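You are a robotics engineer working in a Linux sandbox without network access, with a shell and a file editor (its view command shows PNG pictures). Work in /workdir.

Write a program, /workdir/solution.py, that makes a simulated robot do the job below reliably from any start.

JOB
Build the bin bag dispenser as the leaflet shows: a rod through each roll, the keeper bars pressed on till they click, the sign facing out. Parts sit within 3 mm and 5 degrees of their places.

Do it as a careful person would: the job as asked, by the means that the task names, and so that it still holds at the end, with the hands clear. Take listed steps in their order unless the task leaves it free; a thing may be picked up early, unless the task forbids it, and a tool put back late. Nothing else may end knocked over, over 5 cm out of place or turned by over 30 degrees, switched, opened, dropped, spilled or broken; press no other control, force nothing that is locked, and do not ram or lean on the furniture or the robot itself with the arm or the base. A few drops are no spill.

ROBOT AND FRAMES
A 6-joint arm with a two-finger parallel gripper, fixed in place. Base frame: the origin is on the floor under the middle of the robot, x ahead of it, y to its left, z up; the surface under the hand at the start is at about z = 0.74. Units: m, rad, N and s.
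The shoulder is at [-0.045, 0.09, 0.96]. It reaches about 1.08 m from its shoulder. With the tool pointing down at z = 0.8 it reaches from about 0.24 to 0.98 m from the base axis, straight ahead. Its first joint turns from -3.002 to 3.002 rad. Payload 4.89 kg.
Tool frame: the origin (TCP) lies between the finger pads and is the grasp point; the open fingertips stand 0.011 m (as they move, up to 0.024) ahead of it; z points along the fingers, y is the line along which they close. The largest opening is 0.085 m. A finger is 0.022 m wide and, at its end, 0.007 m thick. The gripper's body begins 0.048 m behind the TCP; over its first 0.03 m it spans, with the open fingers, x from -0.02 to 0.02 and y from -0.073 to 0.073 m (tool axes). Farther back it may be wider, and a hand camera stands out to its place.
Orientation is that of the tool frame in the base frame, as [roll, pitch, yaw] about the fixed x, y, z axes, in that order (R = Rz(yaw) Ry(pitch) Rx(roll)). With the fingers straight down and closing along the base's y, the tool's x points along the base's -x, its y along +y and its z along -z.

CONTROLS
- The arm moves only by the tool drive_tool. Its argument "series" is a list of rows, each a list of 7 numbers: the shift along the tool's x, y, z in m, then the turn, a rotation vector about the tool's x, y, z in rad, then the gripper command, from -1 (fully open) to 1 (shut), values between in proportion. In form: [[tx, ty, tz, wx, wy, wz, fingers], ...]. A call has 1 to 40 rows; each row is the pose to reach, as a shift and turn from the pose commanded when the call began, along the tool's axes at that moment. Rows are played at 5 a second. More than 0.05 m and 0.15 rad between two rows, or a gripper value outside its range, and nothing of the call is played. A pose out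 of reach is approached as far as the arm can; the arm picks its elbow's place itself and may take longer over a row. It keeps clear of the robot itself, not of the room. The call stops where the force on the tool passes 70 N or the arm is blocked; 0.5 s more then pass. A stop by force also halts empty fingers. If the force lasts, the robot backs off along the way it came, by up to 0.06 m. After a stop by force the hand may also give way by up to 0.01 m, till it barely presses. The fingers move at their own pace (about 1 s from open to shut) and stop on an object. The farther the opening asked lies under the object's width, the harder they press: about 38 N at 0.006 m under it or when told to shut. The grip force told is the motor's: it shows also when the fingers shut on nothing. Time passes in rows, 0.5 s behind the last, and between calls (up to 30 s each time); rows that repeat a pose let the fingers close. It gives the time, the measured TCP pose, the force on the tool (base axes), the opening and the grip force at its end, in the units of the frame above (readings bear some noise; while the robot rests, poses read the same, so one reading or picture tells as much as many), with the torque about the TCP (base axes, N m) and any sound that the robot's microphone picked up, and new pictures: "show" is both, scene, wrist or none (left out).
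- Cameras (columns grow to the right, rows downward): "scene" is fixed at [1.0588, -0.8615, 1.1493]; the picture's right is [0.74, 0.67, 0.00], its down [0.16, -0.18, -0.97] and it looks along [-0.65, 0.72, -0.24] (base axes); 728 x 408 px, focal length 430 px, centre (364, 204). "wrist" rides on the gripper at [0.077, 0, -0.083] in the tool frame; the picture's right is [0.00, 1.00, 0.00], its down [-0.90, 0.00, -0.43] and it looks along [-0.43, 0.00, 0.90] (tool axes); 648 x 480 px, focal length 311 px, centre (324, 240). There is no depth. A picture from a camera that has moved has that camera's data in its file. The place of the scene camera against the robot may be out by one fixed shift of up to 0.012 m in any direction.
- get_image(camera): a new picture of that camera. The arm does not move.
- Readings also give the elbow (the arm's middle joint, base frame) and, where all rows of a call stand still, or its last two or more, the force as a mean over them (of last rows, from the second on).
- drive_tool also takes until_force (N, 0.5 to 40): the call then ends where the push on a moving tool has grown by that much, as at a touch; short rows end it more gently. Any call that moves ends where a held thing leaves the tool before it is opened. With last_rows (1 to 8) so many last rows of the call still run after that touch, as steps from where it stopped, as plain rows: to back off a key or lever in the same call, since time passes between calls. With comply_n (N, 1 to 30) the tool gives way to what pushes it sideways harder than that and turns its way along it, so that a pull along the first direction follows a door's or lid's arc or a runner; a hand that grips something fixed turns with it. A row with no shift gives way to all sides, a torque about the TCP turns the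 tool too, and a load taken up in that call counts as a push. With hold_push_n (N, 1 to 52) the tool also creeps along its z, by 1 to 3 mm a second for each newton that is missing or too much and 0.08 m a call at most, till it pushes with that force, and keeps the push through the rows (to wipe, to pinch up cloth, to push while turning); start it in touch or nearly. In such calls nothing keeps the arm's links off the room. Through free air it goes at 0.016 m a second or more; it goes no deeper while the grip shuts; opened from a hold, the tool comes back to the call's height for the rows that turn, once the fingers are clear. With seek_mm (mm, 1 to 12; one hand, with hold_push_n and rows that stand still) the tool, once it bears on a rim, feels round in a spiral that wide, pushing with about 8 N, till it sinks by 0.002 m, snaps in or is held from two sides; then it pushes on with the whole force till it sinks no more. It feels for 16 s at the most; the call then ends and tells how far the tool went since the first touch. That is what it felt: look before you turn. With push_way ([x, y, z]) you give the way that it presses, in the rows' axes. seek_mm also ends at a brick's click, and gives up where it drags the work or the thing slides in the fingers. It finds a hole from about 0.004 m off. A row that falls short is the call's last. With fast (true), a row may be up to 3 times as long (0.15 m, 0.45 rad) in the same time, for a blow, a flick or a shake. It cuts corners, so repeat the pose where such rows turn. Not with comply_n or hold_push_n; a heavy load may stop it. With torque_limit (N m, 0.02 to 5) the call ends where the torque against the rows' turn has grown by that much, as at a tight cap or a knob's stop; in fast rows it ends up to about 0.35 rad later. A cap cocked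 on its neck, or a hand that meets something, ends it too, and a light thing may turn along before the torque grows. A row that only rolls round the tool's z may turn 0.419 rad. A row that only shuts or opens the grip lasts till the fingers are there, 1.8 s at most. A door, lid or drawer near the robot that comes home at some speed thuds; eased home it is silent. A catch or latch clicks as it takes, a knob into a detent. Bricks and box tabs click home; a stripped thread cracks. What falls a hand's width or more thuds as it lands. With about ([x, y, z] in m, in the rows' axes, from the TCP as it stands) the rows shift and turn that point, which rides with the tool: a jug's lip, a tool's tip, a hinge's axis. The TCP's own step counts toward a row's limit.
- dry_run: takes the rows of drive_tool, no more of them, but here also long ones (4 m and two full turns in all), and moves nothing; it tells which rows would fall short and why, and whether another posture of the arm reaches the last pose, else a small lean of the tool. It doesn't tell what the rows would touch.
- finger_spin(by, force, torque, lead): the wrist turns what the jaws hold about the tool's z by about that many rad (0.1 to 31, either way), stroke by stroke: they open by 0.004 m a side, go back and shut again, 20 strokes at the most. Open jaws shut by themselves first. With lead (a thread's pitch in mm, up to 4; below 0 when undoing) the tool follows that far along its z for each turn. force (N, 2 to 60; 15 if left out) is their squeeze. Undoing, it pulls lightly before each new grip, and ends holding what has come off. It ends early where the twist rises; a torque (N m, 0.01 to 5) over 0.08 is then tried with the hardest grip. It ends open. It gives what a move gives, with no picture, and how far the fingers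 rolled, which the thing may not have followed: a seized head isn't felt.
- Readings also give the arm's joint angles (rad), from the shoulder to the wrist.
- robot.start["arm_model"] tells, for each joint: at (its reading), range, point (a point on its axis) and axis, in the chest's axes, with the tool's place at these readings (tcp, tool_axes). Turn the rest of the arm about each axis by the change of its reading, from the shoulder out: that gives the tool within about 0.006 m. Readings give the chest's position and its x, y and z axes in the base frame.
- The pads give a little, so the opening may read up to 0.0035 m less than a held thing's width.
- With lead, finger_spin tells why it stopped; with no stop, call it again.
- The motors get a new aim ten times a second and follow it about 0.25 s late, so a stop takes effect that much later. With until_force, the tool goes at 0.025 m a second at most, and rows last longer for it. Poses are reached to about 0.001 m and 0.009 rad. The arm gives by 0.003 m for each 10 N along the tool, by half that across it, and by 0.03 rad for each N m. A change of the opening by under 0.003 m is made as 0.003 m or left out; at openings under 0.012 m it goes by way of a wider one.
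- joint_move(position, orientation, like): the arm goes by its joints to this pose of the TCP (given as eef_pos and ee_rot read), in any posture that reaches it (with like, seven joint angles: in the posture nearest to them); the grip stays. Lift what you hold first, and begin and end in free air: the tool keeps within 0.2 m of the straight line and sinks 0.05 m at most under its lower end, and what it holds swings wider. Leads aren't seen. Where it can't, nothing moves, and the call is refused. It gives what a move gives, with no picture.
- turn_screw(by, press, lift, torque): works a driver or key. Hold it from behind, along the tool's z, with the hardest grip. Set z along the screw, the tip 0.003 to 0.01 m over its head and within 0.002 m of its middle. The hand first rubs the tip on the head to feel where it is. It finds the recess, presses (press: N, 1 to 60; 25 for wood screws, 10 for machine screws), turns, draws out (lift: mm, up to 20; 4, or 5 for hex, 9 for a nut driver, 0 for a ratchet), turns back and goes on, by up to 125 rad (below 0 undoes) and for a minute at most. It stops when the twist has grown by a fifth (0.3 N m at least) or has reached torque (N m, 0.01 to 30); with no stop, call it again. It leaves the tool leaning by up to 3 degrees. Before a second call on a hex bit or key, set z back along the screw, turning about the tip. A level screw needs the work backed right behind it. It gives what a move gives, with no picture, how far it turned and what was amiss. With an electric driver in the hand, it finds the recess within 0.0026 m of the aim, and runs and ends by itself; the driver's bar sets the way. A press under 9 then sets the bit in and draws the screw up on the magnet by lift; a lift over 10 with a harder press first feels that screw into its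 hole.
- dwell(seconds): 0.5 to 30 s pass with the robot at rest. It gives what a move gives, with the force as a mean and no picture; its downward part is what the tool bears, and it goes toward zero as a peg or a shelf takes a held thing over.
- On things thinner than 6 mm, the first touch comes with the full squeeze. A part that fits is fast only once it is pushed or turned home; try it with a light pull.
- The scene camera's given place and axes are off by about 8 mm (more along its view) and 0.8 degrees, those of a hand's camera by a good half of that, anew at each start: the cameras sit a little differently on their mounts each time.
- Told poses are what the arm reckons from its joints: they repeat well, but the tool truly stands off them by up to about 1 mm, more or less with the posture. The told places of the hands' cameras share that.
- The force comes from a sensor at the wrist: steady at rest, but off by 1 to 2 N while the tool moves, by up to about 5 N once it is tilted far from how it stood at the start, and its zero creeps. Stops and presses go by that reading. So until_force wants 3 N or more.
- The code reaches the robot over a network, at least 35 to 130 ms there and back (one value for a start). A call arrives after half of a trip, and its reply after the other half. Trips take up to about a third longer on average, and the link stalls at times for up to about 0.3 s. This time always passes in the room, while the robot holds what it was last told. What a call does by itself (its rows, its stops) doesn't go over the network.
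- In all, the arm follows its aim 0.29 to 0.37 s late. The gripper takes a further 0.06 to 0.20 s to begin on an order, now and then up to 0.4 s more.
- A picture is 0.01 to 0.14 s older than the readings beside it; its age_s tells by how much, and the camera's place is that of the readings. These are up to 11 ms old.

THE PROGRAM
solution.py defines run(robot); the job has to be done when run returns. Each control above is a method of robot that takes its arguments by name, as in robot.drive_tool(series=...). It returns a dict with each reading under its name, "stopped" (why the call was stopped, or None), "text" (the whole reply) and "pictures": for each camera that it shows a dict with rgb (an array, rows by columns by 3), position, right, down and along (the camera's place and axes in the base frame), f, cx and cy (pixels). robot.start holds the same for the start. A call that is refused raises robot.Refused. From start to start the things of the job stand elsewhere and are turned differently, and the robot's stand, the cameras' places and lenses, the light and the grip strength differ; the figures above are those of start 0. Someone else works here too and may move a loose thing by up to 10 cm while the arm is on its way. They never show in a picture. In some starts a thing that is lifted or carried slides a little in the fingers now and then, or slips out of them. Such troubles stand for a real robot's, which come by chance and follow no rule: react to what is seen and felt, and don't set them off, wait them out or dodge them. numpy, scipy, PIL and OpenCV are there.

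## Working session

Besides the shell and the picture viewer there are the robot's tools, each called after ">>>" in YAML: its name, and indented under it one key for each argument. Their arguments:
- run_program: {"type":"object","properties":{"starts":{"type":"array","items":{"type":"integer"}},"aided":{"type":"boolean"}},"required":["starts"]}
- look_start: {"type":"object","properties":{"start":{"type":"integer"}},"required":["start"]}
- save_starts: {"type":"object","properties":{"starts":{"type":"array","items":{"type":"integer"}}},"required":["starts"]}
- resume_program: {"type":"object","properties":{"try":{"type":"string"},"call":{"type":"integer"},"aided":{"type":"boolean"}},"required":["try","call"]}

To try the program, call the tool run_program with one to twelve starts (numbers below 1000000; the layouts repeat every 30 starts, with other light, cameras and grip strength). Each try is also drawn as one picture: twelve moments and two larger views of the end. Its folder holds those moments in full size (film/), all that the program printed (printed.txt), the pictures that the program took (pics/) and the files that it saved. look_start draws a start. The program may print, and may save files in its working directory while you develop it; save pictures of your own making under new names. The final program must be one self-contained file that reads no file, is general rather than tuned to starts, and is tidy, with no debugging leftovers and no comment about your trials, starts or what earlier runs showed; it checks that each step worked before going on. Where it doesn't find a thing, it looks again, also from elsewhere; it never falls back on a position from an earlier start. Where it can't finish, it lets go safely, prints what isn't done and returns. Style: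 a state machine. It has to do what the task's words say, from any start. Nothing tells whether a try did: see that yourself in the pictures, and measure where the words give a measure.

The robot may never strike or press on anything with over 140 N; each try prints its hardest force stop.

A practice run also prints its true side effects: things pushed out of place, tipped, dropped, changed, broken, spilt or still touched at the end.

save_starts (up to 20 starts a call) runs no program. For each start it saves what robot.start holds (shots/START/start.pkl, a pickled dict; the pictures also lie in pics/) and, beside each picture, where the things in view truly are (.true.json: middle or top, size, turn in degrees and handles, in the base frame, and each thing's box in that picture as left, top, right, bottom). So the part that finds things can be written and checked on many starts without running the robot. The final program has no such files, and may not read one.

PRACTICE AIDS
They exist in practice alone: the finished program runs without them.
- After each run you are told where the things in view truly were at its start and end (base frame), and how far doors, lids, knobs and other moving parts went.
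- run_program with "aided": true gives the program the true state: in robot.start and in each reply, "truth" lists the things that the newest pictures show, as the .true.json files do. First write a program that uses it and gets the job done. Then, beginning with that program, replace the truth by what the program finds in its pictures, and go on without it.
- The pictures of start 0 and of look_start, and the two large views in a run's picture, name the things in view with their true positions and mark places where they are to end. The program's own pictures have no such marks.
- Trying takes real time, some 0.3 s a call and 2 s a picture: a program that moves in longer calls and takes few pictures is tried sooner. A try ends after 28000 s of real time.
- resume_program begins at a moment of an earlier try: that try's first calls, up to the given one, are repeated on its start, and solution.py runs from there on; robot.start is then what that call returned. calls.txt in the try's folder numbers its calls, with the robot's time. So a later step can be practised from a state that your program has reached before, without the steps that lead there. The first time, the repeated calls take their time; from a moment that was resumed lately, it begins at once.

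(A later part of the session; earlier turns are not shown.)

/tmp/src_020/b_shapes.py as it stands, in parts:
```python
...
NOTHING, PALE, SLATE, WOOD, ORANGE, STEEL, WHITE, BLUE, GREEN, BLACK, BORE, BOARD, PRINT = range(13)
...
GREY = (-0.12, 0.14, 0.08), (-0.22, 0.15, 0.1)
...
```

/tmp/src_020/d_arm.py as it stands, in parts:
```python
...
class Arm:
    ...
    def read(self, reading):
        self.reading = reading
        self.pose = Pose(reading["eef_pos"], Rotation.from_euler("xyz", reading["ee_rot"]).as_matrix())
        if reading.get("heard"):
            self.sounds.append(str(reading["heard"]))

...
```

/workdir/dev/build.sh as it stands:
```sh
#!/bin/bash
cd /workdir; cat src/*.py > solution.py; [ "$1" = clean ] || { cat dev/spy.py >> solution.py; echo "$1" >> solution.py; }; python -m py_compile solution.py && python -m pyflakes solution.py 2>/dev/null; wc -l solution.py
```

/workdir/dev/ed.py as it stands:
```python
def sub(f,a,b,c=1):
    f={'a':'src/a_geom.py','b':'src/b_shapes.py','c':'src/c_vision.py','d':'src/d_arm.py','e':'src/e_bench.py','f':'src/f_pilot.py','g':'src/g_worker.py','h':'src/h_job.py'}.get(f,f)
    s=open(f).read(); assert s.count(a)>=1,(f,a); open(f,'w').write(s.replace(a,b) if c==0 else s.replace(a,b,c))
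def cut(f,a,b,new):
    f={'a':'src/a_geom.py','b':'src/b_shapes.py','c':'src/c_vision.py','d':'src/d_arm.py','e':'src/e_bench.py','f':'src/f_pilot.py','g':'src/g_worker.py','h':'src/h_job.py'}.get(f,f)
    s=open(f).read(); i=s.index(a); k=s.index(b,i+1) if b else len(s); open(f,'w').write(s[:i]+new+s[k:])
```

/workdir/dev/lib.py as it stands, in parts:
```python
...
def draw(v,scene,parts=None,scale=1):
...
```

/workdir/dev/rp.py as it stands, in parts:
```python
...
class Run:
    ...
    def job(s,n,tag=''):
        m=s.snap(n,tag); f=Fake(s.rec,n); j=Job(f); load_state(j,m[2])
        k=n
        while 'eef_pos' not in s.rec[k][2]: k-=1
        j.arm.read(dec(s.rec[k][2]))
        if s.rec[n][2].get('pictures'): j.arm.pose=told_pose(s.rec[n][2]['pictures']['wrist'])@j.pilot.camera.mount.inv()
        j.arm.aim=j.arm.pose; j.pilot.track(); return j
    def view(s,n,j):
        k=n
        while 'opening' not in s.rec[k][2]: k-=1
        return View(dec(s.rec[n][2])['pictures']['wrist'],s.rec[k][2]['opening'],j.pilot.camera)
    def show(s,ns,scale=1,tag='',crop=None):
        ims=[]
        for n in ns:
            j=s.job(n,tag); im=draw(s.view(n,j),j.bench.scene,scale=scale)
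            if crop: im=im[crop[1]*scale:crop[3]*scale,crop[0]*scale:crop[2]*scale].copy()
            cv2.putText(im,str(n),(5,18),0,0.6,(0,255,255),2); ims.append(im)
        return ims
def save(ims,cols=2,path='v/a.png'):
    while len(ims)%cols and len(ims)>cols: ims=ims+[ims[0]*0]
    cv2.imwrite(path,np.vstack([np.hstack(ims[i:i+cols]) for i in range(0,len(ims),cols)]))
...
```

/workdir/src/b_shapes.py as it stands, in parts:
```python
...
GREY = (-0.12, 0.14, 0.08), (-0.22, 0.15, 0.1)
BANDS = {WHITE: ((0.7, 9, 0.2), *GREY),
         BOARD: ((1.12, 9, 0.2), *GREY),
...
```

```bash
cd /workdir; grep -n "PALE" /tmp/src_019/*.py; diff <(sed -n '/^def search/,/return found/p' /tmp/src_019/c_vision.py) <(sed -n '/^def search/,/return found/p' src/c_vision.py); sed -n '/def likeness/,/return self.maps/p' /tmp/src_019/c_vision.py; cat dev/replay.py
```

```text
/tmp/src_019/b_shapes.py:4:NOTHING, PALE, SLATE, WOOD, ORANGE, STEEL, WHITE, BLUE, GREEN, BLACK, BORE, BOARD, PRINT = range(13)
/tmp/src_019/b_shapes.py:119:    solids = [box(span(0.112), span(0.124, -0.010), (0, FLOOR), PALE),
/tmp/src_019/c_vision.py:133:                PALE: grey * between(light, 0.6, 9, 0.15),
/tmp/src_019/c_vision.py:184:        either = crease | (np.minimum(p1, p2) <= PALE) & (np.maximum(p1, p2) == STEEL)
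/tmp/src_019/c_vision.py:207:                if k not in (PALE, PRINT)]
/tmp/src_019/c_vision.py:348:    telling = set(paint) - {NOTHING, PALE, WHITE, BORE}
    def likeness(self, paint):
        """How much each pixel looks like this paint, from 0 to 1."""
        if not self.maps:
            r, g, b = (cv2.GaussianBlur(self.rgb, (0, 0), 0.7) + 0.03).transpose(2, 0, 1)
            light, red, blue = (r + g + b) / 3, np.log(r / g), np.log(b / g)
            grey = between(red, -0.12, 0.14, 0.08) * between(blue, -0.22, 0.15, 0.1)
            self.maps = {
                PALE: grey * between(light, 0.6, 9, 0.15),
                WHITE: grey * between(light, 0.7, 9, 0.2),
                BOARD: grey * between(light, 1.12, 9, 0.2),
                STEEL: grey,
                SLATE: between(light, 0.04, 0.78, 0.1) * between(red, -0.4, 0.03, 0.08) * between(blue, -0.05, 0.38, 0.08),
                WOOD: between(light, 0.08, 1.3, 0.05) * between(red, 0.17, 0.6, 0.08) * between(blue, -1.2, -0.22, 0.1),
                ORANGE: between(light, 0.25, 9, 0.1) * between(red, 0.52, 9, 0.14) * between(blue, -9, -0.2, 0.1),
                BLUE: between(red, -9, -0.2, 0.1) * between(blue, 0.32, 9, 0.12),
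                GREEN: between(red, -9, -0.25, 0.1) * between(blue, -9, -0.2, 0.1),
                BLACK: between(light, -1, 0.5, 0.15) * between(red, -0.15, 0.18, 0.1) * between(blue, -0.2, 0.2, 0.1),
                BORE: between(light, -1, 0.45, 0.15) * between(red, -0.1, 9, 0.1)}
        return self.maps[paint]
"""dev/replay.py RUN... : runs solution.py (spy build) on the recorded replies; log in /tmp/rep/RUN/log.txt"""
import sys,os,glob,pickle,re,cv2,numpy as np
def rundir(r):
    a=str(r).split('_'); return glob.glob(f'/workdir/runs/{int(a[0]):03d}_start'+(a[1] if len(a)>1 else '*'))[0]
def dec(l):
    l=dict(l)
    if l.get('pictures'): l['pictures']={c:dict(p,rgb=cv2.imdecode(p['rgb'],1)) for c,p in l['pictures'].items()}
    return l
class End(BaseException): pass
class Fake:
    class Refused(Exception): pass
    def __init__(s,rec): s.rec=rec; s.start=dec(rec[0][2]); s.n=0; s.last=s.start
    def get_image(s,**kw):
        s.n+=1
        while s.n<len(s.rec) and s.rec[s.n][0]!='get_image': s.n+=1
        if s.n>=len(s.rec): raise End
        return dec(s.rec[s.n][2])
    def drive_tool(s,**kw):
        if s.n+1>=len(s.rec): raise End
        if s.rec[s.n+1][0]=='drive_tool': s.n+=1; s.last=dec(s.rec[s.n][2])
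        return s.last
def stats(path):
    E={}; bad=[]
    for l in open(path):
        m=re.match(r'\s+(seen|one|load)#(\d+) ([a-z ]+) (True|False|\d).*err \[(.*)\]',l)
        if m:
            if m[4]=='False': bad.append(m[1]+m[2]+' '+m[3]); continue
            E.setdefault(m[1],[]).append([float(x) for x in m[5].split(',')])
        if l.startswith('!!'): bad.append(l.strip())
    return ' '.join(f'{k}:{len(v)} rms{np.sqrt(np.mean(np.square(v),0)).round(2)} max{np.abs(v).max():.1f}' for k,v in E.items())+'\n     '+'; '.join(bad)[:300]
if __name__=='__main__':
  for r in sys.argv[1:]:
    d=rundir(r); rec,_=pickle.load(open(d+'/rec.pkl','rb')); o=f'/tmp/rep/{r}'; os.makedirs(o,exist_ok=True); os.chdir(o)
    g={}; exec(compile(open('/workdir/solution.py').read(),'solution','exec'),g)
    so=sys.stdout; sys.stdout=open('out.txt','w'); g['run'](Fake(rec)); sys.stdout=so
    print(r,'was',stats(d+'/log.txt')); print(r,'now',stats('log.txt'),flush=True)
```

```bash
cd /workdir; python - <<'E'
exec(open('dev/ed.py').read())
sub('b',"BANDS = {WHITE: ((0.7, 9, 0.2), *GREY),","BANDS = {PALE: ((0.6, 9, 0.15), *GREY),\n         WHITE: ((0.7, 9, 0.2), *GREY),")
E
dev/build.sh; (timeout 500 python dev/replay.py 19_3 > /tmp/r3.txt 2>&1 &) ; timeout 500 python dev/replay.py 19_7; sleep 5; cat /tmp/r3.txt; grep -v '^    \.' /tmp/rep/19_7/log.txt | head -40
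```

```text
2328 solution.py
19_7 was seen:69 rms[0.47 0.77 0.72] max2.0 one:44 rms[0.62 0.48 0.78] max1.8 load:50 rms[0.63 0.94 1.6 ] max3.0
     seen146 rod; seen146 rod; seen148 rod; seen148 rod; !! the rod is not where it was; seen191 rod; seen191 rod; seen193 rod; seen193 rod; !! the rod is not where it was; !! the arm was held up on its way; one403 base; seen461 side plate; seen461 black roll; seen461 side plate; seen461 sign
19_7 now seen:29 rms[0.52 0.67 0.75] max1.0 one:14 rms[0.55 0.52 0.86] max1.2 load:16 rms[0.64 0.8  1.16] max2.4
     seen148 green roll; seen148 green roll; one152 green roll; one156 green roll; seen158 green roll; seen158 green roll; !! the green roll is not under the hand; !! the fingers did not shut on the green roll; one172 green roll; seen174 green roll; seen174 green roll; seen176 green roll; seen176 green r
== SURVEY 0 t 0 cpu 1
  find#16 base True 52/60/93 [0.383 0.449 0.752]
  cal [-2.8 -2.9 -0. ] [ 2.1  2.9 -8.2] 0.7408
  seen#24 base True 59/85/94 err [-0.2, -0.2, 0.8] tilt 0
  seen#24 base True 83/88/98 err [-0.2, -0.2, 0.8] tilt 0
  seen#24 base True 80/85/95 err [-0.2, -0.2, 0.8] tilt 0
  seen#24 base True 78/90/96 err [-0.2, -0.2, 0.8] tilt 0
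  find#24 plate rack True 95/77/82 [0.556 0.331 0.751]
  find#24 rod rest True 66/46/62 [0.252 0.622 0.752]
  find#24 leaflet True 71/92/73 [0.614 0.599 0.873]
  find#24 blue roll True 88/85/83 [0.049 0.659 0.823]
  find#24 green roll True 85/90/88 [0.116 0.776 0.823]
  find#24 black roll True 90/96/85 [0.326 0.819 0.823]
  find#24 keeper bar True 100/100/86 [0.704 0.134 0.749]
  find#24 keeper bar True 96/100/83 [0.614 0.173 0.749]
  cal [-2.7 -2.8  0.5] [ 2.8  2.9 -8.5] 0.7409
== PLATE 24 t 39.7 cpu 37
  seen#26 plate rack True 73/83/89 err [-0.4, 0.9, 0.9] tilt 0
  seen#26 side plate True 83/100/95 err [-0.1, 0.9, 0.9] tilt 0
  one#28 plate rack True [0.74, 0.74, 0.87] err [-0.5, 0.9, 0.9] tilt 0
  load#34 side plate 100/77/83 [-36.1, 0.0, 35.3] pitch -0.2 slope 0.0 err [0.5, 0.7, 0.5] tilt 0
  load#36 side plate 100/80/92 [-36.0, -0.1, 35.2] pitch -0.1 slope 0.1 err [0.1, 0.4, 0.5] tilt 0
  one#36 base True [0.77, 1.0, 0.99] err [0.1, 0.1, 0.9] tilt 0
  load#38 side plate 83/80/96 [-35.9, -0.0, 35.2] pitch -0.1 slope 0.0 err [0.1, 0.5, 0.6] tilt 0
  one#38 base True [1.0, 1.0, 1.0] err [-0.0, 0.1, 0.9] tilt 0
  load#41 side plate 76/75/95 [-36.3, -0.0, 35.4] pitch -0.3 slope 0.3 err [0.6, 0.4, 0.5] tilt 0
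  seen#46 base True 94/100/98 err [-0.0, -0.3, 0.9] tilt 0
  seen#46 side plate True 100/100/99 err [0.4, 0.5, 0.9] tilt 0
  seated True 100/100/98 err [0.4, -0.2, 0.9] tilt 0
== PLATE 46 t 97.5 cpu 41
  seen#48 plate rack True 100/97/91 err [-0.6, 1.0, 0.9] tilt 0
  seen#48 side plate True 96/100/91 err [-0.4, 0.6, 0.9] tilt 0
  one#50 plate rack True [0.95, 0.77, 0.95] err [-0.5, 0.7, 0.9] tilt 0
  load#56 side plate 95/65/84 [-35.6, -0.2, 35.0] pitch 0.1 slope 0.0 err [0.4, 0.9, 0.4] tilt 0
  load#58 side plate 94/65/93 [-35.4, -0.2, 35.0] pitch 0.2 slope -0.2 err [0.7, 0.6, 0.8] tilt 0
  one#58 base True [0.66, 0.98, 0.98] err [-0.1, -0.3, 0.9] tilt 0
  load#60 side plate 100/74/94 [-35.4, -0.1, 35.0] pitch 0.3 slope -0.2 err [0.3, 0.1, 1.0] tilt 0
  one#60 base True [1.0, 1.0, 0.99] err [-0.1, -0.4, 0.9] tilt 0
  load#63 side plate 73/71/94 [-35.5, -0.0, 35.0] pitch 0.2 slope 0.1 err [0.5, 0.3, 0.7] tilt 0
  seen#68 base True 100/87/96 err [-0.3, -0.2, 0.9] tilt 0
```

```bash
cd /workdir; dev/build.sh "DROPS=(1,['plate','bar','sign']); ONLY=lambda j,p: p not in j.bench.rolls"
```

```text
2328 solution.py
```

>>> run_program:
  starts: [2,4,5]
  aided: true

```text
start 2: the program ran to its end; ended at 426 s after 213 calls; force stops 0; side effects: none; picture: runs/021_start2/film.png
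truly, at the start (base frame, m): dispenser base middle [0.449, 0.497, 0.752], turned -36.0 degrees; side plate middle [0.571, 0.354, 0.779], turned -42.0 degrees; side plate middle [0.605, 0.324, 0.779], turned -42.0 degrees; rod middle [0.287, 0.69, 0.76], turned -47.0 degrees; black bag roll middle [0.162, 0.746, 0.822], turned 136.0 degrees; rod middle [0.315, 0.661, 0.76], turned -47.0 degrees; green bag roll middle [0.269, 0.915, 0.822], turned 10.0 degrees; rod middle [0.342, 0.631, 0.76], turned -47.0 degrees; blue bag roll middle [0.067, 0.7, 0.822], turned 100.0 degrees; colour sign middle [0.639, 0.294, 0.764], turned -132.0 degrees; keeper bar middle [0.671, 0.235, 0.748], turned 140.0 degrees; keeper bar middle [0.714, 0.178, 0.748], turned 128.0 degrees; rod rest middle [0.315, 0.66, 0.751], turned 43.0 degrees
truly, at the end (base frame, m): dispenser base middle [0.45, 0.497, 0.752], turned -35.0 degrees; side plate middle [0.533, 0.45, 0.781], turned -35.0 degrees; side plate middle [0.378, 0.56, 0.781], turned -35.0 degrees; rod middle [0.287, 0.69, 0.76], turned -47.0 degrees; black bag roll middle [0.162, 0.746, 0.822], turned 136.0 degrees; rod middle [0.315, 0.661, 0.76], turned -47.0 degrees; green bag roll middle [0.269, 0.915, 0.822], turned 10.0 degrees; rod middle [0.342, 0.631, 0.76], turned -47.0 degrees; blue bag roll middle [0.067, 0.7, 0.822], turned 100.0 degrees; colour sign middle [0.384, 0.405, 0.766], turned -35.0 degrees; keeper bar middle [0.378, 0.56, 0.815], turned -36.0 degrees; keeper bar middle [0.533, 0.45, 0.815], turned -36.0 degrees; plate rack middle [0.605, 0.324, 0.75], turned -42.0 degrees; dispenser leaflet middle [0.628, 0.749, 0.873], turned -49.0 degrees; rod rest middle [0.315, 0.66, 0.751], turned 43.0 degrees
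Setback while trying to stand a side plate in its channel: the part has slipped out of the fingers.
Setback while trying to press a keeper bar on: the part has slipped out of the fingers.
Setback while trying to stand the sign in its slot: the part has slipped out of the fingers.
Not done: blue roll, green roll, black roll.

start 4: the program ran to its end; ended at 170 s after 87 calls; force stops 0; side effects: none; picture: runs/021_start4/film.png
truly, at the start (base frame, m): dispenser base middle [0.448, 0.47, 0.752], turned -44.0 degrees; side plate middle [0.546, 0.358, 0.779], turned -45.0 degrees; side plate middle [0.578, 0.326, 0.779], turned -45.0 degrees; rod middle [0.236, 0.661, 0.76], turned -42.0 degrees; black bag roll middle [0.102, 0.695, 0.822], turned -103.0 degrees; rod middle [0.266, 0.634, 0.76], turned -42.0 degrees; green bag roll middle [0.317, 0.871, 0.822], turned -31.0 degrees; rod middle [0.296, 0.608, 0.76], turned -42.0 degrees; blue bag roll middle [0.21, 0.751, 0.822], turned -64.0 degrees; colour sign middle [0.61, 0.295, 0.764], turned -135.0 degrees; keeper bar middle [0.702, 0.289, 0.748], turned -31.0 degrees; keeper bar middle [0.709, 0.152, 0.748], turned 151.0 degrees; plate rack middle [0.578, 0.326, 0.75], turned -45.0 degrees
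truly, at the end (base frame, m): dispenser base middle [0.448, 0.47, 0.752], turned -44.0 degrees; side plate middle [0.524, 0.412, 0.781], turned -44.0 degrees; side plate middle [0.48, 0.434, 0.756], turned 46.0 degrees; rod middle [0.236, 0.661, 0.76], turned -42.0 degrees; black bag roll middle [0.102, 0.695, 0.822], turned -103.0 degrees; rod middle [0.266, 0.634, 0.76], turned -42.0 degrees; green bag roll middle [0.317, 0.871, 0.822], turned -31.0 degrees; rod middle [0.296, 0.608, 0.76], turned -42.0 degrees; blue bag roll middle [0.21, 0.751, 0.822], turned -64.0 degrees; colour sign middle [0.61, 0.295, 0.764], turned -135.0 degrees; keeper bar middle [0.702, 0.289, 0.748], turned -31.0 degrees; keeper bar middle [0.709, 0.152, 0.748], turned 151.0 degrees; dispenser leaflet middle [0.606, 0.648, 0.873], turned -45.0 degrees; plate rack middle [0.578, 0.326, 0.75], turned -45.0 degrees
Setback while trying to stand a side plate in its channel: the part has slipped out of the fingers.
Setback while trying to stand a fallen part on its end: there is no room to take the side plate.
Setback while trying to stand a fallen part on its end: there is no room to take the side plate.
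Setback while trying to stand a fallen part on its end: there is no room to take the side plate.
Setback while trying to stand a fallen part on its end: there is no room to take the side plate.
Setback while trying to stand a fallen part on its end: there is no room to take the side plate.
Setback while trying to stand a fallen part on its end: there is no room to take the side plate.
Not done: side plate, blue roll, green roll, black roll, keeper bar, keeper bar, sign.

start 5: the program ran to its end; ended at 291 s after 149 calls; force stops 0; side effects: none; picture: runs/021_start5/film.png
truly, at the start (base frame, m): dispenser base middle [0.564, 0.43, 0.752], turned -43.0 degrees; side plate middle [0.668, 0.322, 0.779], turned -45.0 degrees; side plate middle [0.7, 0.29, 0.779], turned -45.0 degrees; rod middle [0.368, 0.63, 0.76], turned -33.0 degrees; black bag roll middle [0.254, 0.512, 0.822], turned -140.0 degrees; rod middle [0.402, 0.609, 0.76], turned -33.0 degrees; green bag roll middle [0.496, 0.802, 0.822], turned 87.0 degrees; rod middle [0.436, 0.587, 0.76], turned -33.0 degrees; blue bag roll middle [0.257, 0.698, 0.822], turned -73.0 degrees; colour sign middle [0.732, 0.258, 0.764], turned -135.0 degrees; keeper bar middle [0.781, 0.208, 0.748], turned -48.0 degrees; keeper bar middle [0.841, 0.124, 0.748], turned -75.0 degrees; slide clicker middle [0.124, 0.76, 0.749], turned -49.0 degrees; travel mouse middle [0.039, 0.81, 0.754], turned -40.0 degrees; notepad middle [0.219, 0.849, 0.75], turned -35.0 degrees; rod rest middle [0.403, 0.608, 0.751], turned 57.0 degrees
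truly, at the end (base frame, m): dispenser base middle [0.564, 0.43, 0.752], turned -43.0 degrees; side plate middle [0.639, 0.371, 0.781], turned -43.0 degrees; side plate middle [0.502, 0.502, 0.781], turned -44.0 degrees; rod middle [0.368, 0.63, 0.76], turned -33.0 degrees; black bag roll middle [0.254, 0.512, 0.822], turned -140.0 degrees; rod middle [0.402, 0.609, 0.76], turned -33.0 degrees; green bag roll middle [0.496, 0.802, 0.822], turned 87.0 degrees; rod middle [0.436, 0.587, 0.76], turned -33.0 degrees; blue bag roll middle [0.257, 0.698, 0.822], turned -73.0 degrees; colour sign middle [0.732, 0.258, 0.764], turned -135.0 degrees; keeper bar middle [0.651, 0.345, 0.748], turned -44.0 degrees; keeper bar middle [0.841, 0.124, 0.748], turned -75.0 degrees; plate rack middle [0.7, 0.29, 0.75], turned -45.0 degrees; dispenser leaflet middle [0.744, 0.627, 0.873], turned -50.0 degrees
Setback while trying to stand a side plate in its channel: the part has slipped out of the fingers.
Setback while trying to press a keeper bar on: the part has slipped out of the fingers.
Setback while trying to stand a fallen part on its end: there is no room to take the keeper bar.
Setback while trying to stand a fallen part on its end: there is no room to take the keeper bar.
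Setback while trying to stand a fallen part on its end: there is no room to take the keeper bar.
Setback while trying to stand a fallen part on its end: there is no room to take the keeper bar.
Setback while trying to stand a fallen part on its end: there is no room to take the keeper bar.
Setback while trying to stand a fallen part on its end: there is no room to take the keeper bar.
Not done: blue roll, green roll, black roll, keeper bar, keeper bar, sign.
```

```bash
cd /workdir; for s in 2 4 5; do echo "--- $s"; ALL=1 dev/lg 21_$s 24 | grep -E 'DROP|!!|==|fallen|groove|blue|seated' ; done
```

```text
--- 2
  seated True 100/100/100 err [0.8, -0.6, 0.3] tilt 0
== PLATE 52 t 112.7 cpu 50
    .65 DROP plate row 15/20 [0.3584, 0.5315, 1.0073] o=0.0
!! the part has slipped out of the fingers
  fallen#74 side plate True base [0.377 0.557 0.781] [-0.01 -0.    1.  ] err [0.5, 0.8, -7.7] tilt 5
== PLATE 74 t 153.3 cpu 55
  seated True 100/100/99 err [0.4, 0.7, 0.3] tilt 0
== KEEPER 96 t 191.5 cpu 59
    .111 DROP bar row 8/33 [0.7192, 0.2348, 0.9802] o=0.0
!! the part has slipped out of the fingers
  fallen#120 keeper bar True table [0.71  0.212 0.749] [0. 0. 1.] err [-0.2, 0.9, 0.5] tilt 0
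== KEEPER 120 t 236.3 cpu 65
  groove -0.38
  groove -0.12
  groove -0.02
  groove -0.14
== KEEPER 143 t 293.0 cpu 68
== SIGN 164 t 332.9 cpu 71
  blue 0.21
    .177 DROP sign row 18/22 [0.3829, 0.4046, 0.9577] o=0.0
!! the part has slipped out of the fingers
  fallen#186 sign True base [0.384 0.404 0.766] [0. 0. 1.] err [-0.3, -0.4, 0.3] tilt 0
== SIGN 186 t 379.2 cpu 76
  blue 0.36
  seated True 100/100/100 err [-0.8, -0.7, 0.3] tilt 0
== INSPECT 208 t 417.6 cpu 78
--- 4
  seated True 85/100/99 err [-0.5, 0.2, 1.0] tilt 0
== PLATE 52 t 109.7 cpu 49
    .65 DROP plate row 8/19 [0.4947, 0.3924, 1.0298] o=0.0
!! the part has slipped out of the fingers
  fallen#74 side plate True heap [0.48  0.435 0.756] [ 1.   -0.05  0.01] err [0.5, 1.2, 0.7] tilt 90
== PLATE 74 t 149.8 cpu 55
!! there is no room to take the side plate
== PLATE 76 t 159.4 cpu 55
!! there is no room to take the side plate
== PLATE 78 t 161.2 cpu 56
!! there is no room to take the side plate
== PLATE 80 t 162.9 cpu 56
!! there is no room to take the side plate
== PLATE 82 t 164.6 cpu 56
!! there is no room to take the side plate
== PLATE 84 t 166.3 cpu 57
!! there is no room to take the side plate
== PLATE 86 t 168.1 cpu 57
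--- 5
  seated True 100/100/100 err [0.5, 0.1, -0.2] tilt 0
== PLATE 46 t 104.8 cpu 48
    .59 DROP plate row 15/19 [0.4759, 0.4745, 0.9826] o=0.0
!! the part has slipped out of the fingers
  fallen#68 side plate True base [0.5   0.499 0.781] [-0.01  0.    1.  ] err [1.2, 0.2, -8.2] tilt 5
== PLATE 68 t 146.4 cpu 54
  seated True 100/100/100 err [0.3, -0.8, -0.2] tilt 0
== KEEPER 96 t 190.6 cpu 58
    .111 DROP bar row 26/32 [0.6391, 0.334, 0.9799] o=0.0
!! the part has slipped out of the fingers
  fallen#120 keeper bar True table [0.651 0.344 0.748] [0. 0. 1.] err [-0.5, 0.5, 0.1] tilt 90
== KEEPER 120 t 238.7 cpu 65
  groove 0.07
  groove -0.04
!! there is no room to take the keeper bar
== KEEPER 128 t 263.5 cpu 66
!! there is no room to take the keeper bar
== KEEPER 132 t 269.8 cpu 67
!! there is no room to take the keeper bar
== KEEPER 136 t 274.5 cpu 69
!! there is no room to take the keeper bar
== KEEPER 140 t 279.2 cpu 70
!! there is no room to take the keeper bar
== KEEPER 144 t 283.8 cpu 71
!! there is no room to take the keeper bar
== KEEPER 148 t 288.5 cpu 72
```

```bash
cd /workdir; python - <<'E'
exec(open('dev/rp.py').read())
a=Run('21_4'); b=Run('21_5')
save(a.show([70,74],tag='fallen') if 0 else [draw(a.view(n,a.job(74)),a.job(74).bench.scene) for n in (70,74)]+[draw(b.view(n,b.job(128)),b.job(128).bench.scene) for n in (122,124)])
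E
ALL=1 dev/lg 21_5 118 130
```

```text
    .119 t=238.7 36r  [0.7015, 0.3601, 1.0678] F[-0.9, -0.1, 0.5] o=0.0851
  find#120 keeper bar True 99/94/81 [0.651 0.344 0.748]
  fallen#120 keeper bar True table [0.651 0.344 0.748] [0. 0. 1.] err [-0.5, 0.5, 0.1] tilt 90
== KEEPER 120 t 238.7 cpu 65
    .121 t=250.4 27r  [0.6815, 0.4155, 1.0267] F[-0.5, 0.0, 0.1] o=0.0851
  seen#122 base True 88/79/96 err [0.3, -1.3, -0.2] tilt 0
  seen#122 side plate True 96/100/100 err [0.2, -1.0, -0.2] tilt 0
    .123 t=256.5 24r  [0.5096, 0.3789, 0.8495] F[0.8, 0.0, -1.5] o=0.0851
  seen#124 keeper bar True 100/100/71 err [-1.0, 1.0, 0.1] tilt 90
    .125 t=260.1 13r  [0.6811, 0.3139, 0.92] F[-0.9, -0.1, 0.9] o=0.0851
  seen#126 keeper bar True 100/90/75 err [-0.5, 1.6, 0.1] tilt 90
  groove 0.07
  groove -0.04
!! there is no room to take the keeper bar
    .127 t=262.0 3r  [0.6807, 0.3138, 0.95] F[-0.8, -0.1, 0.5] o=0.0851
    .128 t=263.5 4r  [0.6811, 0.3139, 0.9802] F[-0.5, -0.1, 0.2] o=0.0851
== KEEPER 128 t 263.5 cpu 66
    .129 t=267.4 15r  [0.6805, 0.4158, 1.0268] F[-0.5, -0.3, -0.1] o=0.0851
  seen#130 base True 83/70/98 err [0.3, -1.1, -0.2] tilt 0
  seen#130 side plate True 96/100/100 err [0.2, -0.5, -0.2] tilt 0
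```

View /workdir/v/a.png

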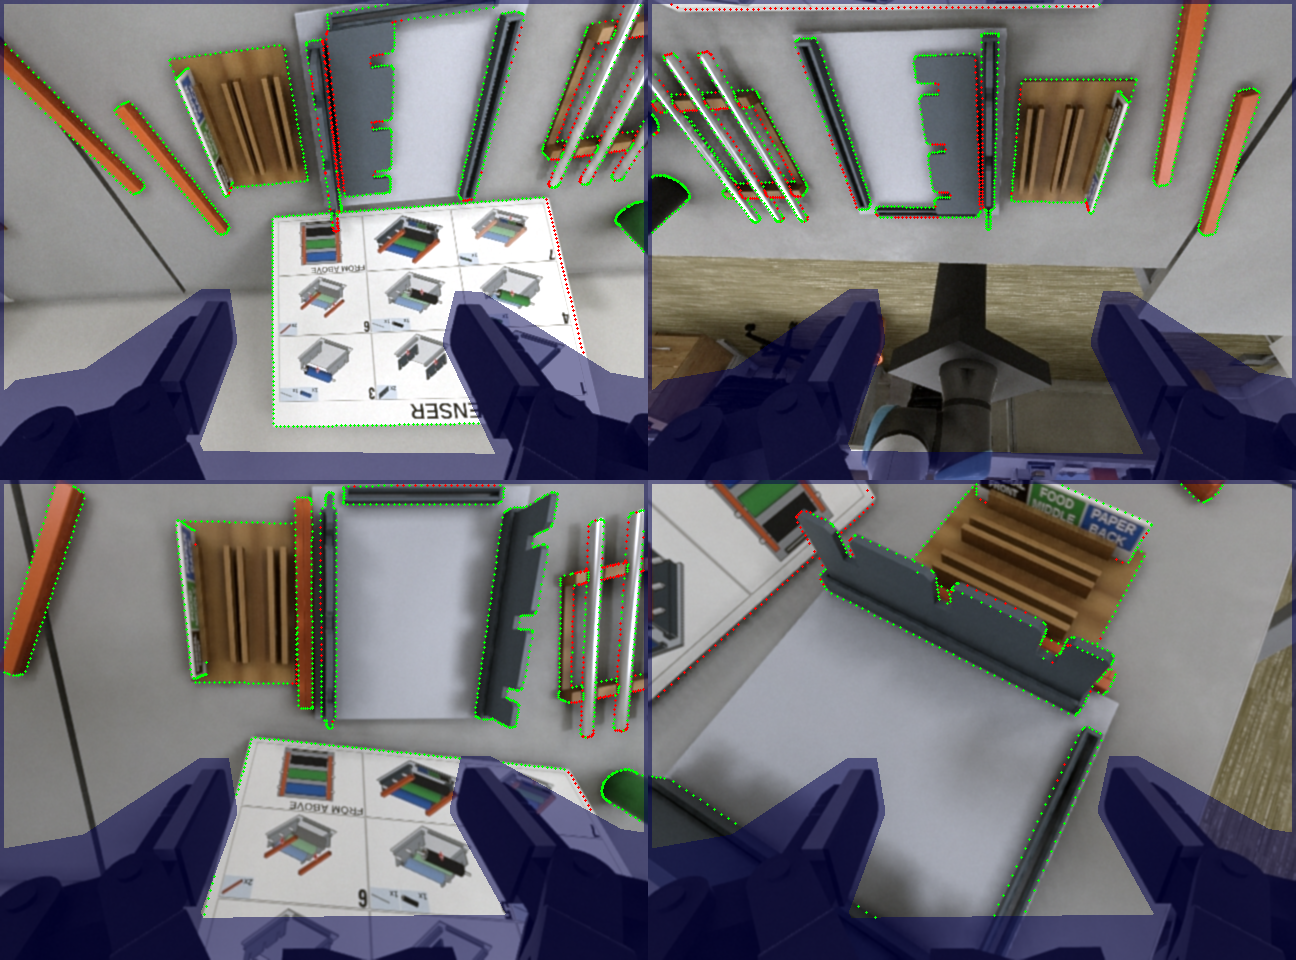

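```bash
cd /workdir; dev/build.sh; rm -rf /tmp/src_022; cp -r src /tmp/src_022
```

```text
2328 solution.py
```

>>> run_program:
  starts: [8,9,12,13,14,15,16,17]
  aided: true

```text
start 8: the program ran to its end; ended at 847 s after 428 calls; force stops 0; side effects: none; picture: runs/022_start8/film.png
truly, at the start (base frame, m): dispenser base middle [0.424, 0.315, 0.752], turned -41.0 degrees; side plate middle [0.562, 0.21, 0.779], turned -39.0 degrees; side plate middle [0.597, 0.182, 0.779], turned -39.0 degrees; rod middle [0.245, 0.483, 0.76], turned -40.0 degrees; black bag roll middle [0.205, 0.55, 0.822], turned -18.0 degrees; rod middle [0.276, 0.457, 0.76], turned -40.0 degrees; green bag roll middle [0.273, 0.641, 0.822], turned 113.0 degrees; rod middle [0.306, 0.432, 0.76], turned -40.0 degrees; blue bag roll middle [0.124, 0.608, 0.822], turned 82.0 degrees; colour sign middle [0.632, 0.153, 0.764], turned -129.0 degrees; keeper bar middle [0.754, 0.181, 0.748], turned 142.0 degrees; keeper bar middle [0.699, 0.014, 0.748], turned -28.0 degrees; plate rack middle [0.597, 0.182, 0.75], turned -39.0 degrees; dispenser leaflet middle [0.663, 0.488, 0.873], turned -37.0 degrees; rod rest middle [0.276, 0.457, 0.751], turned 50.0 degrees
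truly, at the end (base frame, m): dispenser base middle [0.424, 0.315, 0.752], turned -41.0 degrees; side plate middle [0.502, 0.26, 0.781], turned -41.0 degrees; side plate middle [0.359, 0.385, 0.781], turned -41.0 degrees; rod middle [0.429, 0.323, 0.796], turned 49.0 degrees; black bag roll middle [0.384, 0.267, 0.792], turned -131.0 degrees; rod middle [0.477, 0.379, 0.796], turned -131.0 degrees; green bag roll middle [0.43, 0.324, 0.792], turned -131.0 degrees; rod middle [0.384, 0.268, 0.796], turned -131.0 degrees; blue bag roll middle [0.477, 0.378, 0.792], turned 49.0 degrees; colour sign middle [0.349, 0.229, 0.766], turned -41.0 degrees; keeper bar middle [0.502, 0.26, 0.815], turned -41.0 degrees; keeper bar middle [0.359, 0.385, 0.815], turned 139.0 degrees; rod rest middle [0.276, 0.457, 0.751], turned 50.0 degrees
Setback while trying to hang the roll in its notches: the arm was held up on its way.
Setback while trying to stand the sign in its slot: the base is not where it was.
Setback while trying to stand the sign in its slot: the sign is not where it was.
Setback while trying to get clear and look again: there is no clear way for the hand.
Setback while trying to get clear and look again: there is no clear way for the hand.
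Setback while trying to get clear and look again: there is no clear way for the hand.
Setback while trying to get clear and look again: there is no clear way for the hand.
Setback while trying to get clear and look again: there is no clear way for the hand.
Setback while trying to get clear and look again: there is no clear way for the hand.
Setback while trying to get clear and look again: there is no clear way for the hand.
Setback while trying to get clear and look again: there is no clear way for the hand.
Setback while trying to get clear and look again: there is no clear way for the hand.
Setback while trying to get clear and look again: there is no clear way for the hand.
Setback while trying to get clear and look again: there is no clear way for the hand.
Setback while trying to get clear and look again: there is no clear way for the hand.
Setback while trying to get clear and look again: there is no clear way for the hand.
Not done: sign.

start 9: the program ran to its end; ended at 1070 s after 532 calls; force stops 0; side effects: none; picture: runs/022_start9/film.png
truly, at the start (base frame, m): dispenser base middle [0.527, 0.509, 0.752], turned -39.0 degrees; side plate middle [0.617, 0.339, 0.779], turned -56.0 degrees; side plate middle [0.642, 0.302, 0.779], turned -56.0 degrees; rod middle [0.301, 0.682, 0.76], turned -38.0 degrees; black bag roll middle [0.133, 0.669, 0.822], turned 104.0 degrees; rod middle [0.332, 0.657, 0.76], turned -38.0 degrees; green bag roll middle [0.414, 0.875, 0.822], turned 92.0 degrees; rod middle [0.364, 0.632, 0.76], turned -38.0 degrees; blue bag roll middle [0.26, 0.814, 0.822], turned 4.0 degrees; colour sign middle [0.667, 0.265, 0.764], turned -146.0 degrees; keeper bar middle [0.711, 0.206, 0.748], turned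 -45.0 degrees; keeper bar middle [0.878, 0.24, 0.748], turned 113.0 degrees; rod rest middle [0.333, 0.656, 0.751], turned 52.0 degrees
truly, at the end (base frame, m): dispenser base middle [0.528, 0.51, 0.752], turned -39.0 degrees; side plate middle [0.607, 0.458, 0.781], turned -39.0 degrees; side plate middle [0.46, 0.577, 0.781], turned -39.0 degrees; rod middle [0.534, 0.517, 0.796], turned 51.0 degrees; black bag roll middle [0.49, 0.462, 0.792], turned 51.0 degrees; rod middle [0.579, 0.574, 0.796], turned -129.0 degrees; green bag roll middle [0.534, 0.518, 0.792], turned 51.0 degrees; rod middle [0.489, 0.461, 0.796], turned 51.0 degrees; blue bag roll middle [0.58, 0.574, 0.792], turned -129.0 degrees; colour sign middle [0.668, 0.266, 0.764], turned -147.0 degrees; keeper bar middle [0.46, 0.577, 0.815], turned 141.0 degrees; keeper bar middle [0.607, 0.458, 0.815], turned -39.0 degrees; plate rack middle [0.641, 0.302, 0.75], turned -56.0 degrees
Setback while trying to thread a rod into the roll: the rod sits askew in the fingers.
Setback while trying to stand the sign in its slot: there is no room to put the sign down.
Setback while trying to stand the sign in its slot: there is no room to put the sign down.
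Setback while trying to stand the sign in its slot: there is no room to put the sign down.
Setback while trying to stand the sign in its slot: there is no room to put the sign down.
Setback while trying to stand the sign in its slot: there is no room to put the sign down.
Setback while trying to stand the sign in its slot: there is no room to put the sign down.
Setback while trying to stand the sign in its slot: there is no room to put the sign down.
Not done: sign.

start 12: the program ran to its end; ended at 731 s after 323 calls; force stops 0; side effects: none; picture: runs/022_start12/film.png
truly, at the start (base frame, m): dispenser base middle [0.413, 0.445, 0.752], turned -44.0 degrees; side plate middle [0.504, 0.301, 0.779], turned -55.0 degrees; side plate middle [0.53, 0.264, 0.779], turned -55.0 degrees; rod middle [0.207, 0.583, 0.76], turned -54.0 degrees; black bag roll middle [0.165, 0.69, 0.822], turned 53.0 degrees; rod middle [0.231, 0.55, 0.76], turned -54.0 degrees; green bag roll middle [0.12, 0.61, 0.822], turned 14.0 degrees; rod middle [0.254, 0.518, 0.76], turned -54.0 degrees; blue bag roll middle [0.012, 0.668, 0.822], turned -149.0 degrees; colour sign middle [0.556, 0.228, 0.764], turned -145.0 degrees; keeper bar middle [0.633, 0.216, 0.748], turned -45.0 degrees; keeper bar middle [0.758, 0.28, 0.748], turned -48.0 degrees; plate rack middle [0.53, 0.264, 0.75], turned -55.0 degrees; rod rest middle [0.232, 0.549, 0.751], turned 36.0 degrees; dispenser leaflet middle [0.565, 0.642, 0.873], turned -45.0 degrees
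truly, at the end (base frame, m): dispenser base middle [0.413, 0.445, 0.752], turned -44.0 degrees; side plate middle [0.489, 0.386, 0.781], turned -44.0 degrees; side plate middle [0.352, 0.518, 0.781], turned -44.0 degrees; rod middle [0.207, 0.583, 0.76], turned -54.0 degrees; black bag roll middle [0.165, 0.69, 0.822], turned 53.0 degrees; rod middle [0.559, 0.313, 0.778], turned 126.0 degrees; green bag roll middle [0.12, 0.61, 0.822], turned 14.0 degrees; rod middle [0.247, 0.511, 0.76], turned 126.0 degrees; blue bag roll middle [0.501, 0.271, 0.782], turned 125.0 degrees; colour sign middle [0.556, 0.228, 0.764], turned -145.0 degrees; keeper bar middle [0.633, 0.216, 0.748], turned -45.0 degrees; keeper bar middle [0.758, 0.28, 0.748], turned -48.0 degrees; sweeper wheel middle [0.995, 0.059, 0.774], turned -135.0 degrees; dust drawer middle [0.93, -0.124, 0.764], turned -45.0 degrees; brush roller middle [0.87, -0.184, 0.765], turned 45.0 degrees; dust drawer middle [0.99, -0.064, 0.764], turned -45.0 degrees
Setback while trying to thread a rod into the roll: the arm was held up on its way.
Setback while trying to thread a rod into the roll: the rod is not where it was.
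Setback while trying to thread a rod into the roll: the rod is not where it was.
Setback while trying to thread a rod into the roll: the rod is not under the hand.
Setback while trying to thread a rod into the roll: the rod is not where it was.
Setback while trying to thread a rod into the roll: the arm was held up on its way.
Setback while trying to thread a rod into the roll: the arm was held up on its way.
Not done: blue roll, green roll, black roll, keeper bar, keeper bar, sign.

start 13: the program ran to its end; ended at 705 s after 336 calls; force stops 0; side effects: none; picture: runs/022_start13/film.png
truly, at the start (base frame, m): dispenser base middle [0.465, 0.446, 0.752], turned 47.0 degrees; side plate middle [0.613, 0.32, 0.779], turned -42.0 degrees; side plate middle [0.647, 0.29, 0.779], turned -42.0 degrees; rod middle [0.332, 0.668, 0.76], turned -51.0 degrees; black bag roll middle [0.262, 0.711, 0.822], turned 47.0 degrees; rod middle [0.357, 0.637, 0.76], turned -51.0 degrees; green bag roll middle [0.205, 0.659, 0.822], turned -32.0 degrees; rod middle [0.382, 0.606, 0.76], turned -51.0 degrees; blue bag roll middle [0.334, 0.798, 0.822], turned 60.0 degrees; colour sign middle [0.68, 0.26, 0.764], turned -132.0 degrees; keeper bar middle [0.767, 0.275, 0.748], turned -45.0 degrees; keeper bar middle [0.75, 0.177, 0.748], turned -39.0 degrees; plate rack middle [0.647, 0.29, 0.75], turned -42.0 degrees
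truly, at the end (base frame, m): dispenser base middle [0.465, 0.446, 0.752], turned 47.0 degrees; side plate middle [0.522, 0.523, 0.781], turned 47.0 degrees; side plate middle [0.393, 0.384, 0.781], turned 47.0 degrees; rod middle [0.578, 0.248, 0.752], turned -42.0 degrees; black bag roll middle [0.262, 0.711, 0.822], turned 47.0 degrees; rod middle [0.406, 0.503, 0.796], turned -43.0 degrees; green bag roll middle [0.63, 0.307, 0.783], turned -41.0 degrees; rod middle [0.382, 0.606, 0.76], turned -51.0 degrees; blue bag roll middle [0.406, 0.504, 0.792], turned 137.0 degrees; colour sign middle [0.68, 0.261, 0.764], turned -131.0 degrees; keeper bar middle [0.767, 0.275, 0.748], turned -45.0 degrees; keeper bar middle [0.75, 0.177, 0.748], turned -39.0 degrees; plate rack middle [0.646, 0.291, 0.75], turned -42.0 degrees; dispenser leaflet middle [0.699, 0.672, 0.873], turned -44.0 degrees
Setback while trying to lay a roll in the rack: the part has slipped out of the fingers.
Setback while trying to thread a rod into the roll: the rod missed the bore.
Setback while trying to thread a rod into the roll: the green roll is not where it was.
Setback while trying to thread a rod into the roll: the green roll is not where it was.
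Setback while trying to push the rod through the roll: there is no room to take the rod.
Setback while trying to push the rod through the roll: there is no room to take the rod.
Setback while trying to push the rod through the roll: there is no room to take the rod.
Setback while trying to push the rod through the roll: there is no room to take the rod.
Setback while trying to push the rod through the roll: there is no room to take the rod.
Setback while trying to push the rod through the roll: there is no room to take the rod.
Setback while trying to push the rod through the roll: there is no room to take the rod.
Not done: green roll, black roll, keeper bar, keeper bar, sign.

start 14: the program ran to its end; ended at 923 s after 415 calls; force stops 0; side effects: none; picture: runs/022_start14/film.png
truly, at the start (base frame, m): dispenser base middle [0.485, 0.381, 0.752], turned -135.0 degrees; side plate middle [0.631, 0.293, 0.779], turned -48.0 degrees; side plate middle [0.661, 0.259, 0.779], turned -48.0 degrees; rod middle [0.308, 0.559, 0.76], turned -43.0 degrees; black bag roll middle [0.341, 0.729, 0.822], turned 174.0 degrees; rod middle [0.337, 0.531, 0.76], turned -43.0 degrees; green bag roll middle [0.204, 0.705, 0.822], turned 134.0 degrees; rod middle [0.366, 0.504, 0.76], turned -43.0 degrees; blue bag roll middle [0.164, 0.582, 0.822], turned -92.0 degrees; colour sign middle [0.691, 0.226, 0.764], turned -138.0 degrees; keeper bar middle [0.846, 0.136, 0.748], turned -36.0 degrees; keeper bar middle [0.716, 0.156, 0.748], turned 144.0 degrees; plate rack middle [0.661, 0.259, 0.75], turned -48.0 degrees
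truly, at the end (base frame, m): dispenser base middle [0.485, 0.381, 0.752], turned -135.0 degrees; side plate middle [0.425, 0.307, 0.781], turned -135.0 degrees; side plate middle [0.559, 0.441, 0.781], turned -135.0 degrees; rod middle [0.492, 0.373, 0.796], turned -45.0 degrees; black bag roll middle [0.442, 0.424, 0.792], turned -45.0 degrees; rod middle [0.544, 0.322, 0.796], turned -45.0 degrees; green bag roll middle [0.492, 0.374, 0.792], turned 135.0 degrees; rod middle [0.441, 0.424, 0.796], turned -45.0 degrees; blue bag roll middle [0.544, 0.323, 0.792], turned 135.0 degrees; colour sign middle [0.691, 0.226, 0.764], turned -138.0 degrees; keeper bar middle [0.841, 0.132, 0.748], turned -36.0 degrees; keeper bar middle [0.716, 0.156, 0.748], turned 144.0 degrees; plate rack middle [0.661, 0.26, 0.75], turned -48.0 degrees; sweeper wheel middle [1.066, -0.012, 0.774], turned -135.0 degrees
Setback while trying to press a keeper bar on: the part has slipped out of the fingers.
Setback while trying to press a keeper bar on: the keeper bar is not where it was.
Setback while trying to press a keeper bar on: the keeper bar is not where it was.
Setback while trying to press a keeper bar on: the keeper bar is not where it was.
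Setback while trying to press a keeper bar on: the keeper bar is not where it was.
Setback while trying to press a keeper bar on: the keeper bar is not where it was.
Setback while trying to press a keeper bar on: the keeper bar is not where it was.
Not done: keeper bar, keeper bar, sign.

start 15: the program ran to its end; ended at 1006 s after 486 calls; force stops 0; side effects: none; picture: runs/022_start15/film.png
truly, at the start (base frame, m): dispenser base middle [0.598, 0.462, 0.752], turned -44.0 degrees; side plate middle [0.664, 0.271, 0.779], turned -50.0 degrees; side plate middle [0.693, 0.237, 0.779], turned -50.0 degrees; rod middle [0.345, 0.64, 0.76], turned -43.0 degrees; black bag roll middle [0.347, 0.433, 0.822], turned 26.0 degrees; rod middle [0.374, 0.613, 0.76], turned -43.0 degrees; green bag roll middle [0.28, 0.758, 0.822], turned 91.0 degrees; rod middle [0.403, 0.585, 0.76], turned -43.0 degrees; blue bag roll middle [0.274, 0.476, 0.822], turned -125.0 degrees; colour sign middle [0.722, 0.203, 0.764], turned -140.0 degrees; keeper bar middle [0.849, 0.171, 0.748], turned -44.0 degrees; keeper bar middle [0.768, 0.158, 0.748], turned -52.0 degrees; plate rack middle [0.693, 0.237, 0.75], turned -50.0 degrees
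truly, at the end (base frame, m): dispenser base middle [0.598, 0.462, 0.752], turned -44.0 degrees; side plate middle [0.673, 0.403, 0.781], turned -44.0 degrees; side plate middle [0.536, 0.535, 0.781], turned -44.0 degrees; rod middle [0.555, 0.418, 0.796], turned 46.0 degrees; black bag roll middle [0.554, 0.418, 0.792], turned 46.0 degrees; rod middle [0.656, 0.521, 0.796], turned 46.0 degrees; green bag roll middle [0.605, 0.47, 0.792], turned -134.0 degrees; rod middle [0.604, 0.469, 0.796], turned 46.0 degrees; blue bag roll middle [0.655, 0.521, 0.792], turned -134.0 degrees; colour sign middle [0.695, 0.237, 0.819], turned 134.0 degrees; keeper bar middle [0.673, 0.403, 0.815], turned -44.0 degrees; keeper bar middle [0.536, 0.535, 0.815], turned 136.0 degrees; plate rack middle [0.715, 0.218, 0.75], turned -46.0 degrees
Setback while trying to push the rod through the roll: the rod is not where it was.
Setback while trying to put the sign back in the rack: the fingers did not shut on the sign.
Setback while trying to put the sign back in the rack: the fingers did not shut on the sign.
Setback while trying to put the sign back in the rack: the fingers did not shut on the sign.
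Setback while trying to stand the sign in its slot: the sign is not where it was.
Setback while trying to stand the sign in its slot: the sign is not where it was.
Setback while trying to stand the sign in its slot: the sign is not where it was.
Not done: sign.

start 16: the program ran to its end; ended at 840 s after 435 calls; force stops 0; side effects: none; picture: runs/022_start16/film.png
truly, at the start (base frame, m): dispenser base middle [0.501, 0.469, 0.752], turned -46.0 degrees; side plate middle [0.633, 0.357, 0.779], turned -45.0 degrees; side plate middle [0.665, 0.325, 0.779], turned -45.0 degrees; rod middle [0.297, 0.695, 0.76], turned -42.0 degrees; black bag roll middle [0.205, 0.793, 0.822], turned 122.0 degrees; rod middle [0.327, 0.668, 0.76], turned -42.0 degrees; green bag roll middle [0.296, 0.879, 0.822], turned -61.0 degrees; rod middle [0.356, 0.641, 0.76], turned -42.0 degrees; blue bag roll middle [0.108, 0.719, 0.822], turned 122.0 degrees; colour sign middle [0.697, 0.293, 0.764], turned -135.0 degrees; keeper bar middle [0.793, 0.15, 0.748], turned 129.0 degrees; keeper bar middle [0.841, 0.326, 0.748], turned -62.0 degrees; rod rest middle [0.328, 0.667, 0.751], turned 48.0 degrees
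truly, at the end (base frame, m): dispenser base middle [0.501, 0.469, 0.752], turned -46.0 degrees; side plate middle [0.575, 0.408, 0.781], turned -46.0 degrees; side plate middle [0.442, 0.544, 0.781], turned -46.0 degrees; rod middle [0.509, 0.476, 0.796], turned 44.0 degrees; black bag roll middle [0.458, 0.427, 0.792], turned 44.0 degrees; rod middle [0.56, 0.526, 0.796], turned 44.0 degrees; green bag roll middle [0.508, 0.475, 0.792], turned 44.0 degrees; rod middle [0.457, 0.426, 0.796], turned -136.0 degrees; blue bag roll middle [0.559, 0.525, 0.792], turned -136.0 degrees; colour sign middle [0.728, 0.266, 0.742], turned -134.0 degrees; keeper bar middle [0.575, 0.408, 0.815], turned -46.0 degrees; keeper bar middle [0.442, 0.544, 0.815], turned -46.0 degrees; plate rack middle [0.666, 0.324, 0.75], turned -45.0 degrees; dispenser leaflet middle [0.71, 0.637, 0.873], turned -51.0 degrees
Setback while trying to stand the sign in its slot: there is no room to put the sign down.
Setback while trying to stand the sign in its slot: there is no room to put the sign down.
Setback while trying to stand the sign in its slot: there is no room to put the sign down.
Setback while trying to stand the sign in its slot: there is no room to put the sign down.
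Setback while trying to stand a fallen part on its end: there is no room to take the sign.
Setback while trying to stand a fallen part on its end: there is no room to take the sign.
Setback while trying to stand a fallen part on its end: there is no room to take the sign.
Not done: sign.

start 17: the program ran to its end; ended at 1074 s after 521 calls; force stops 0; side effects: none; picture: runs/022_start17/film.png
truly, at the start (base frame, m): dispenser base middle [0.439, 0.502, 0.752], turned -48.0 degrees; side plate middle [0.626, 0.43, 0.779], turned -59.0 degrees; side plate middle [0.649, 0.392, 0.779], turned -59.0 degrees; rod middle [0.274, 0.689, 0.76], turned -57.0 degrees; black bag roll middle [0.178, 0.782, 0.822], turned 141.0 degrees; rod middle [0.295, 0.655, 0.76], turned -57.0 degrees; green bag roll middle [0.315, 0.917, 0.822], turned 152.0 degrees; rod middle [0.317, 0.621, 0.76], turned -57.0 degrees; blue bag roll middle [0.124, 0.674, 0.822], turned 114.0 degrees; colour sign middle [0.672, 0.353, 0.764], turned -149.0 degrees; keeper bar middle [0.741, 0.316, 0.748], turned -38.0 degrees; keeper bar middle [0.709, 0.186, 0.748], turned -34.0 degrees
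truly, at the end (base frame, m): dispenser base middle [0.438, 0.502, 0.752], turned -48.0 degrees; side plate middle [0.509, 0.437, 0.781], turned -48.0 degrees; side plate middle [0.382, 0.579, 0.781], turned -48.0 degrees; rod middle [0.444, 0.509, 0.796], turned 42.0 degrees; black bag roll middle [0.392, 0.462, 0.792], turned -138.0 degrees; rod middle [0.498, 0.557, 0.796], turned 42.0 degrees; green bag roll middle [0.445, 0.509, 0.792], turned 42.0 degrees; rod middle [0.391, 0.461, 0.796], turned -138.0 degrees; blue bag roll middle [0.498, 0.557, 0.792], turned -138.0 degrees; colour sign middle [0.354, 0.425, 0.766], turned -48.0 degrees; keeper bar middle [0.509, 0.437, 0.815], turned -48.0 degrees; keeper bar middle [0.382, 0.579, 0.815], turned -48.0 degrees; rod rest middle [0.296, 0.655, 0.751], turned 33.0 degrees
Setback while trying to hang the roll in its notches: no longer in its place: rod rest.
Setback while trying to hang the roll in its notches: no longer in its place: rod rest.
Setback while trying to stand the sign in its slot: the base is not where it was.
Setback while trying to stand a fallen part on its end: there is no room to take the sign.
Setback while trying to stand a fallen part on its end: there is no room to take the sign.
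Setback while trying to stand a fallen part on its end: there is no room to take the sign.
Setback while trying to stand a fallen part on its end: there is no room to take the sign.
Setback while trying to stand a fallen part on its end: there is no room to take the sign.
Setback while trying to stand a fallen part on its end: there is no room to take the sign.
Not done: sign.
```

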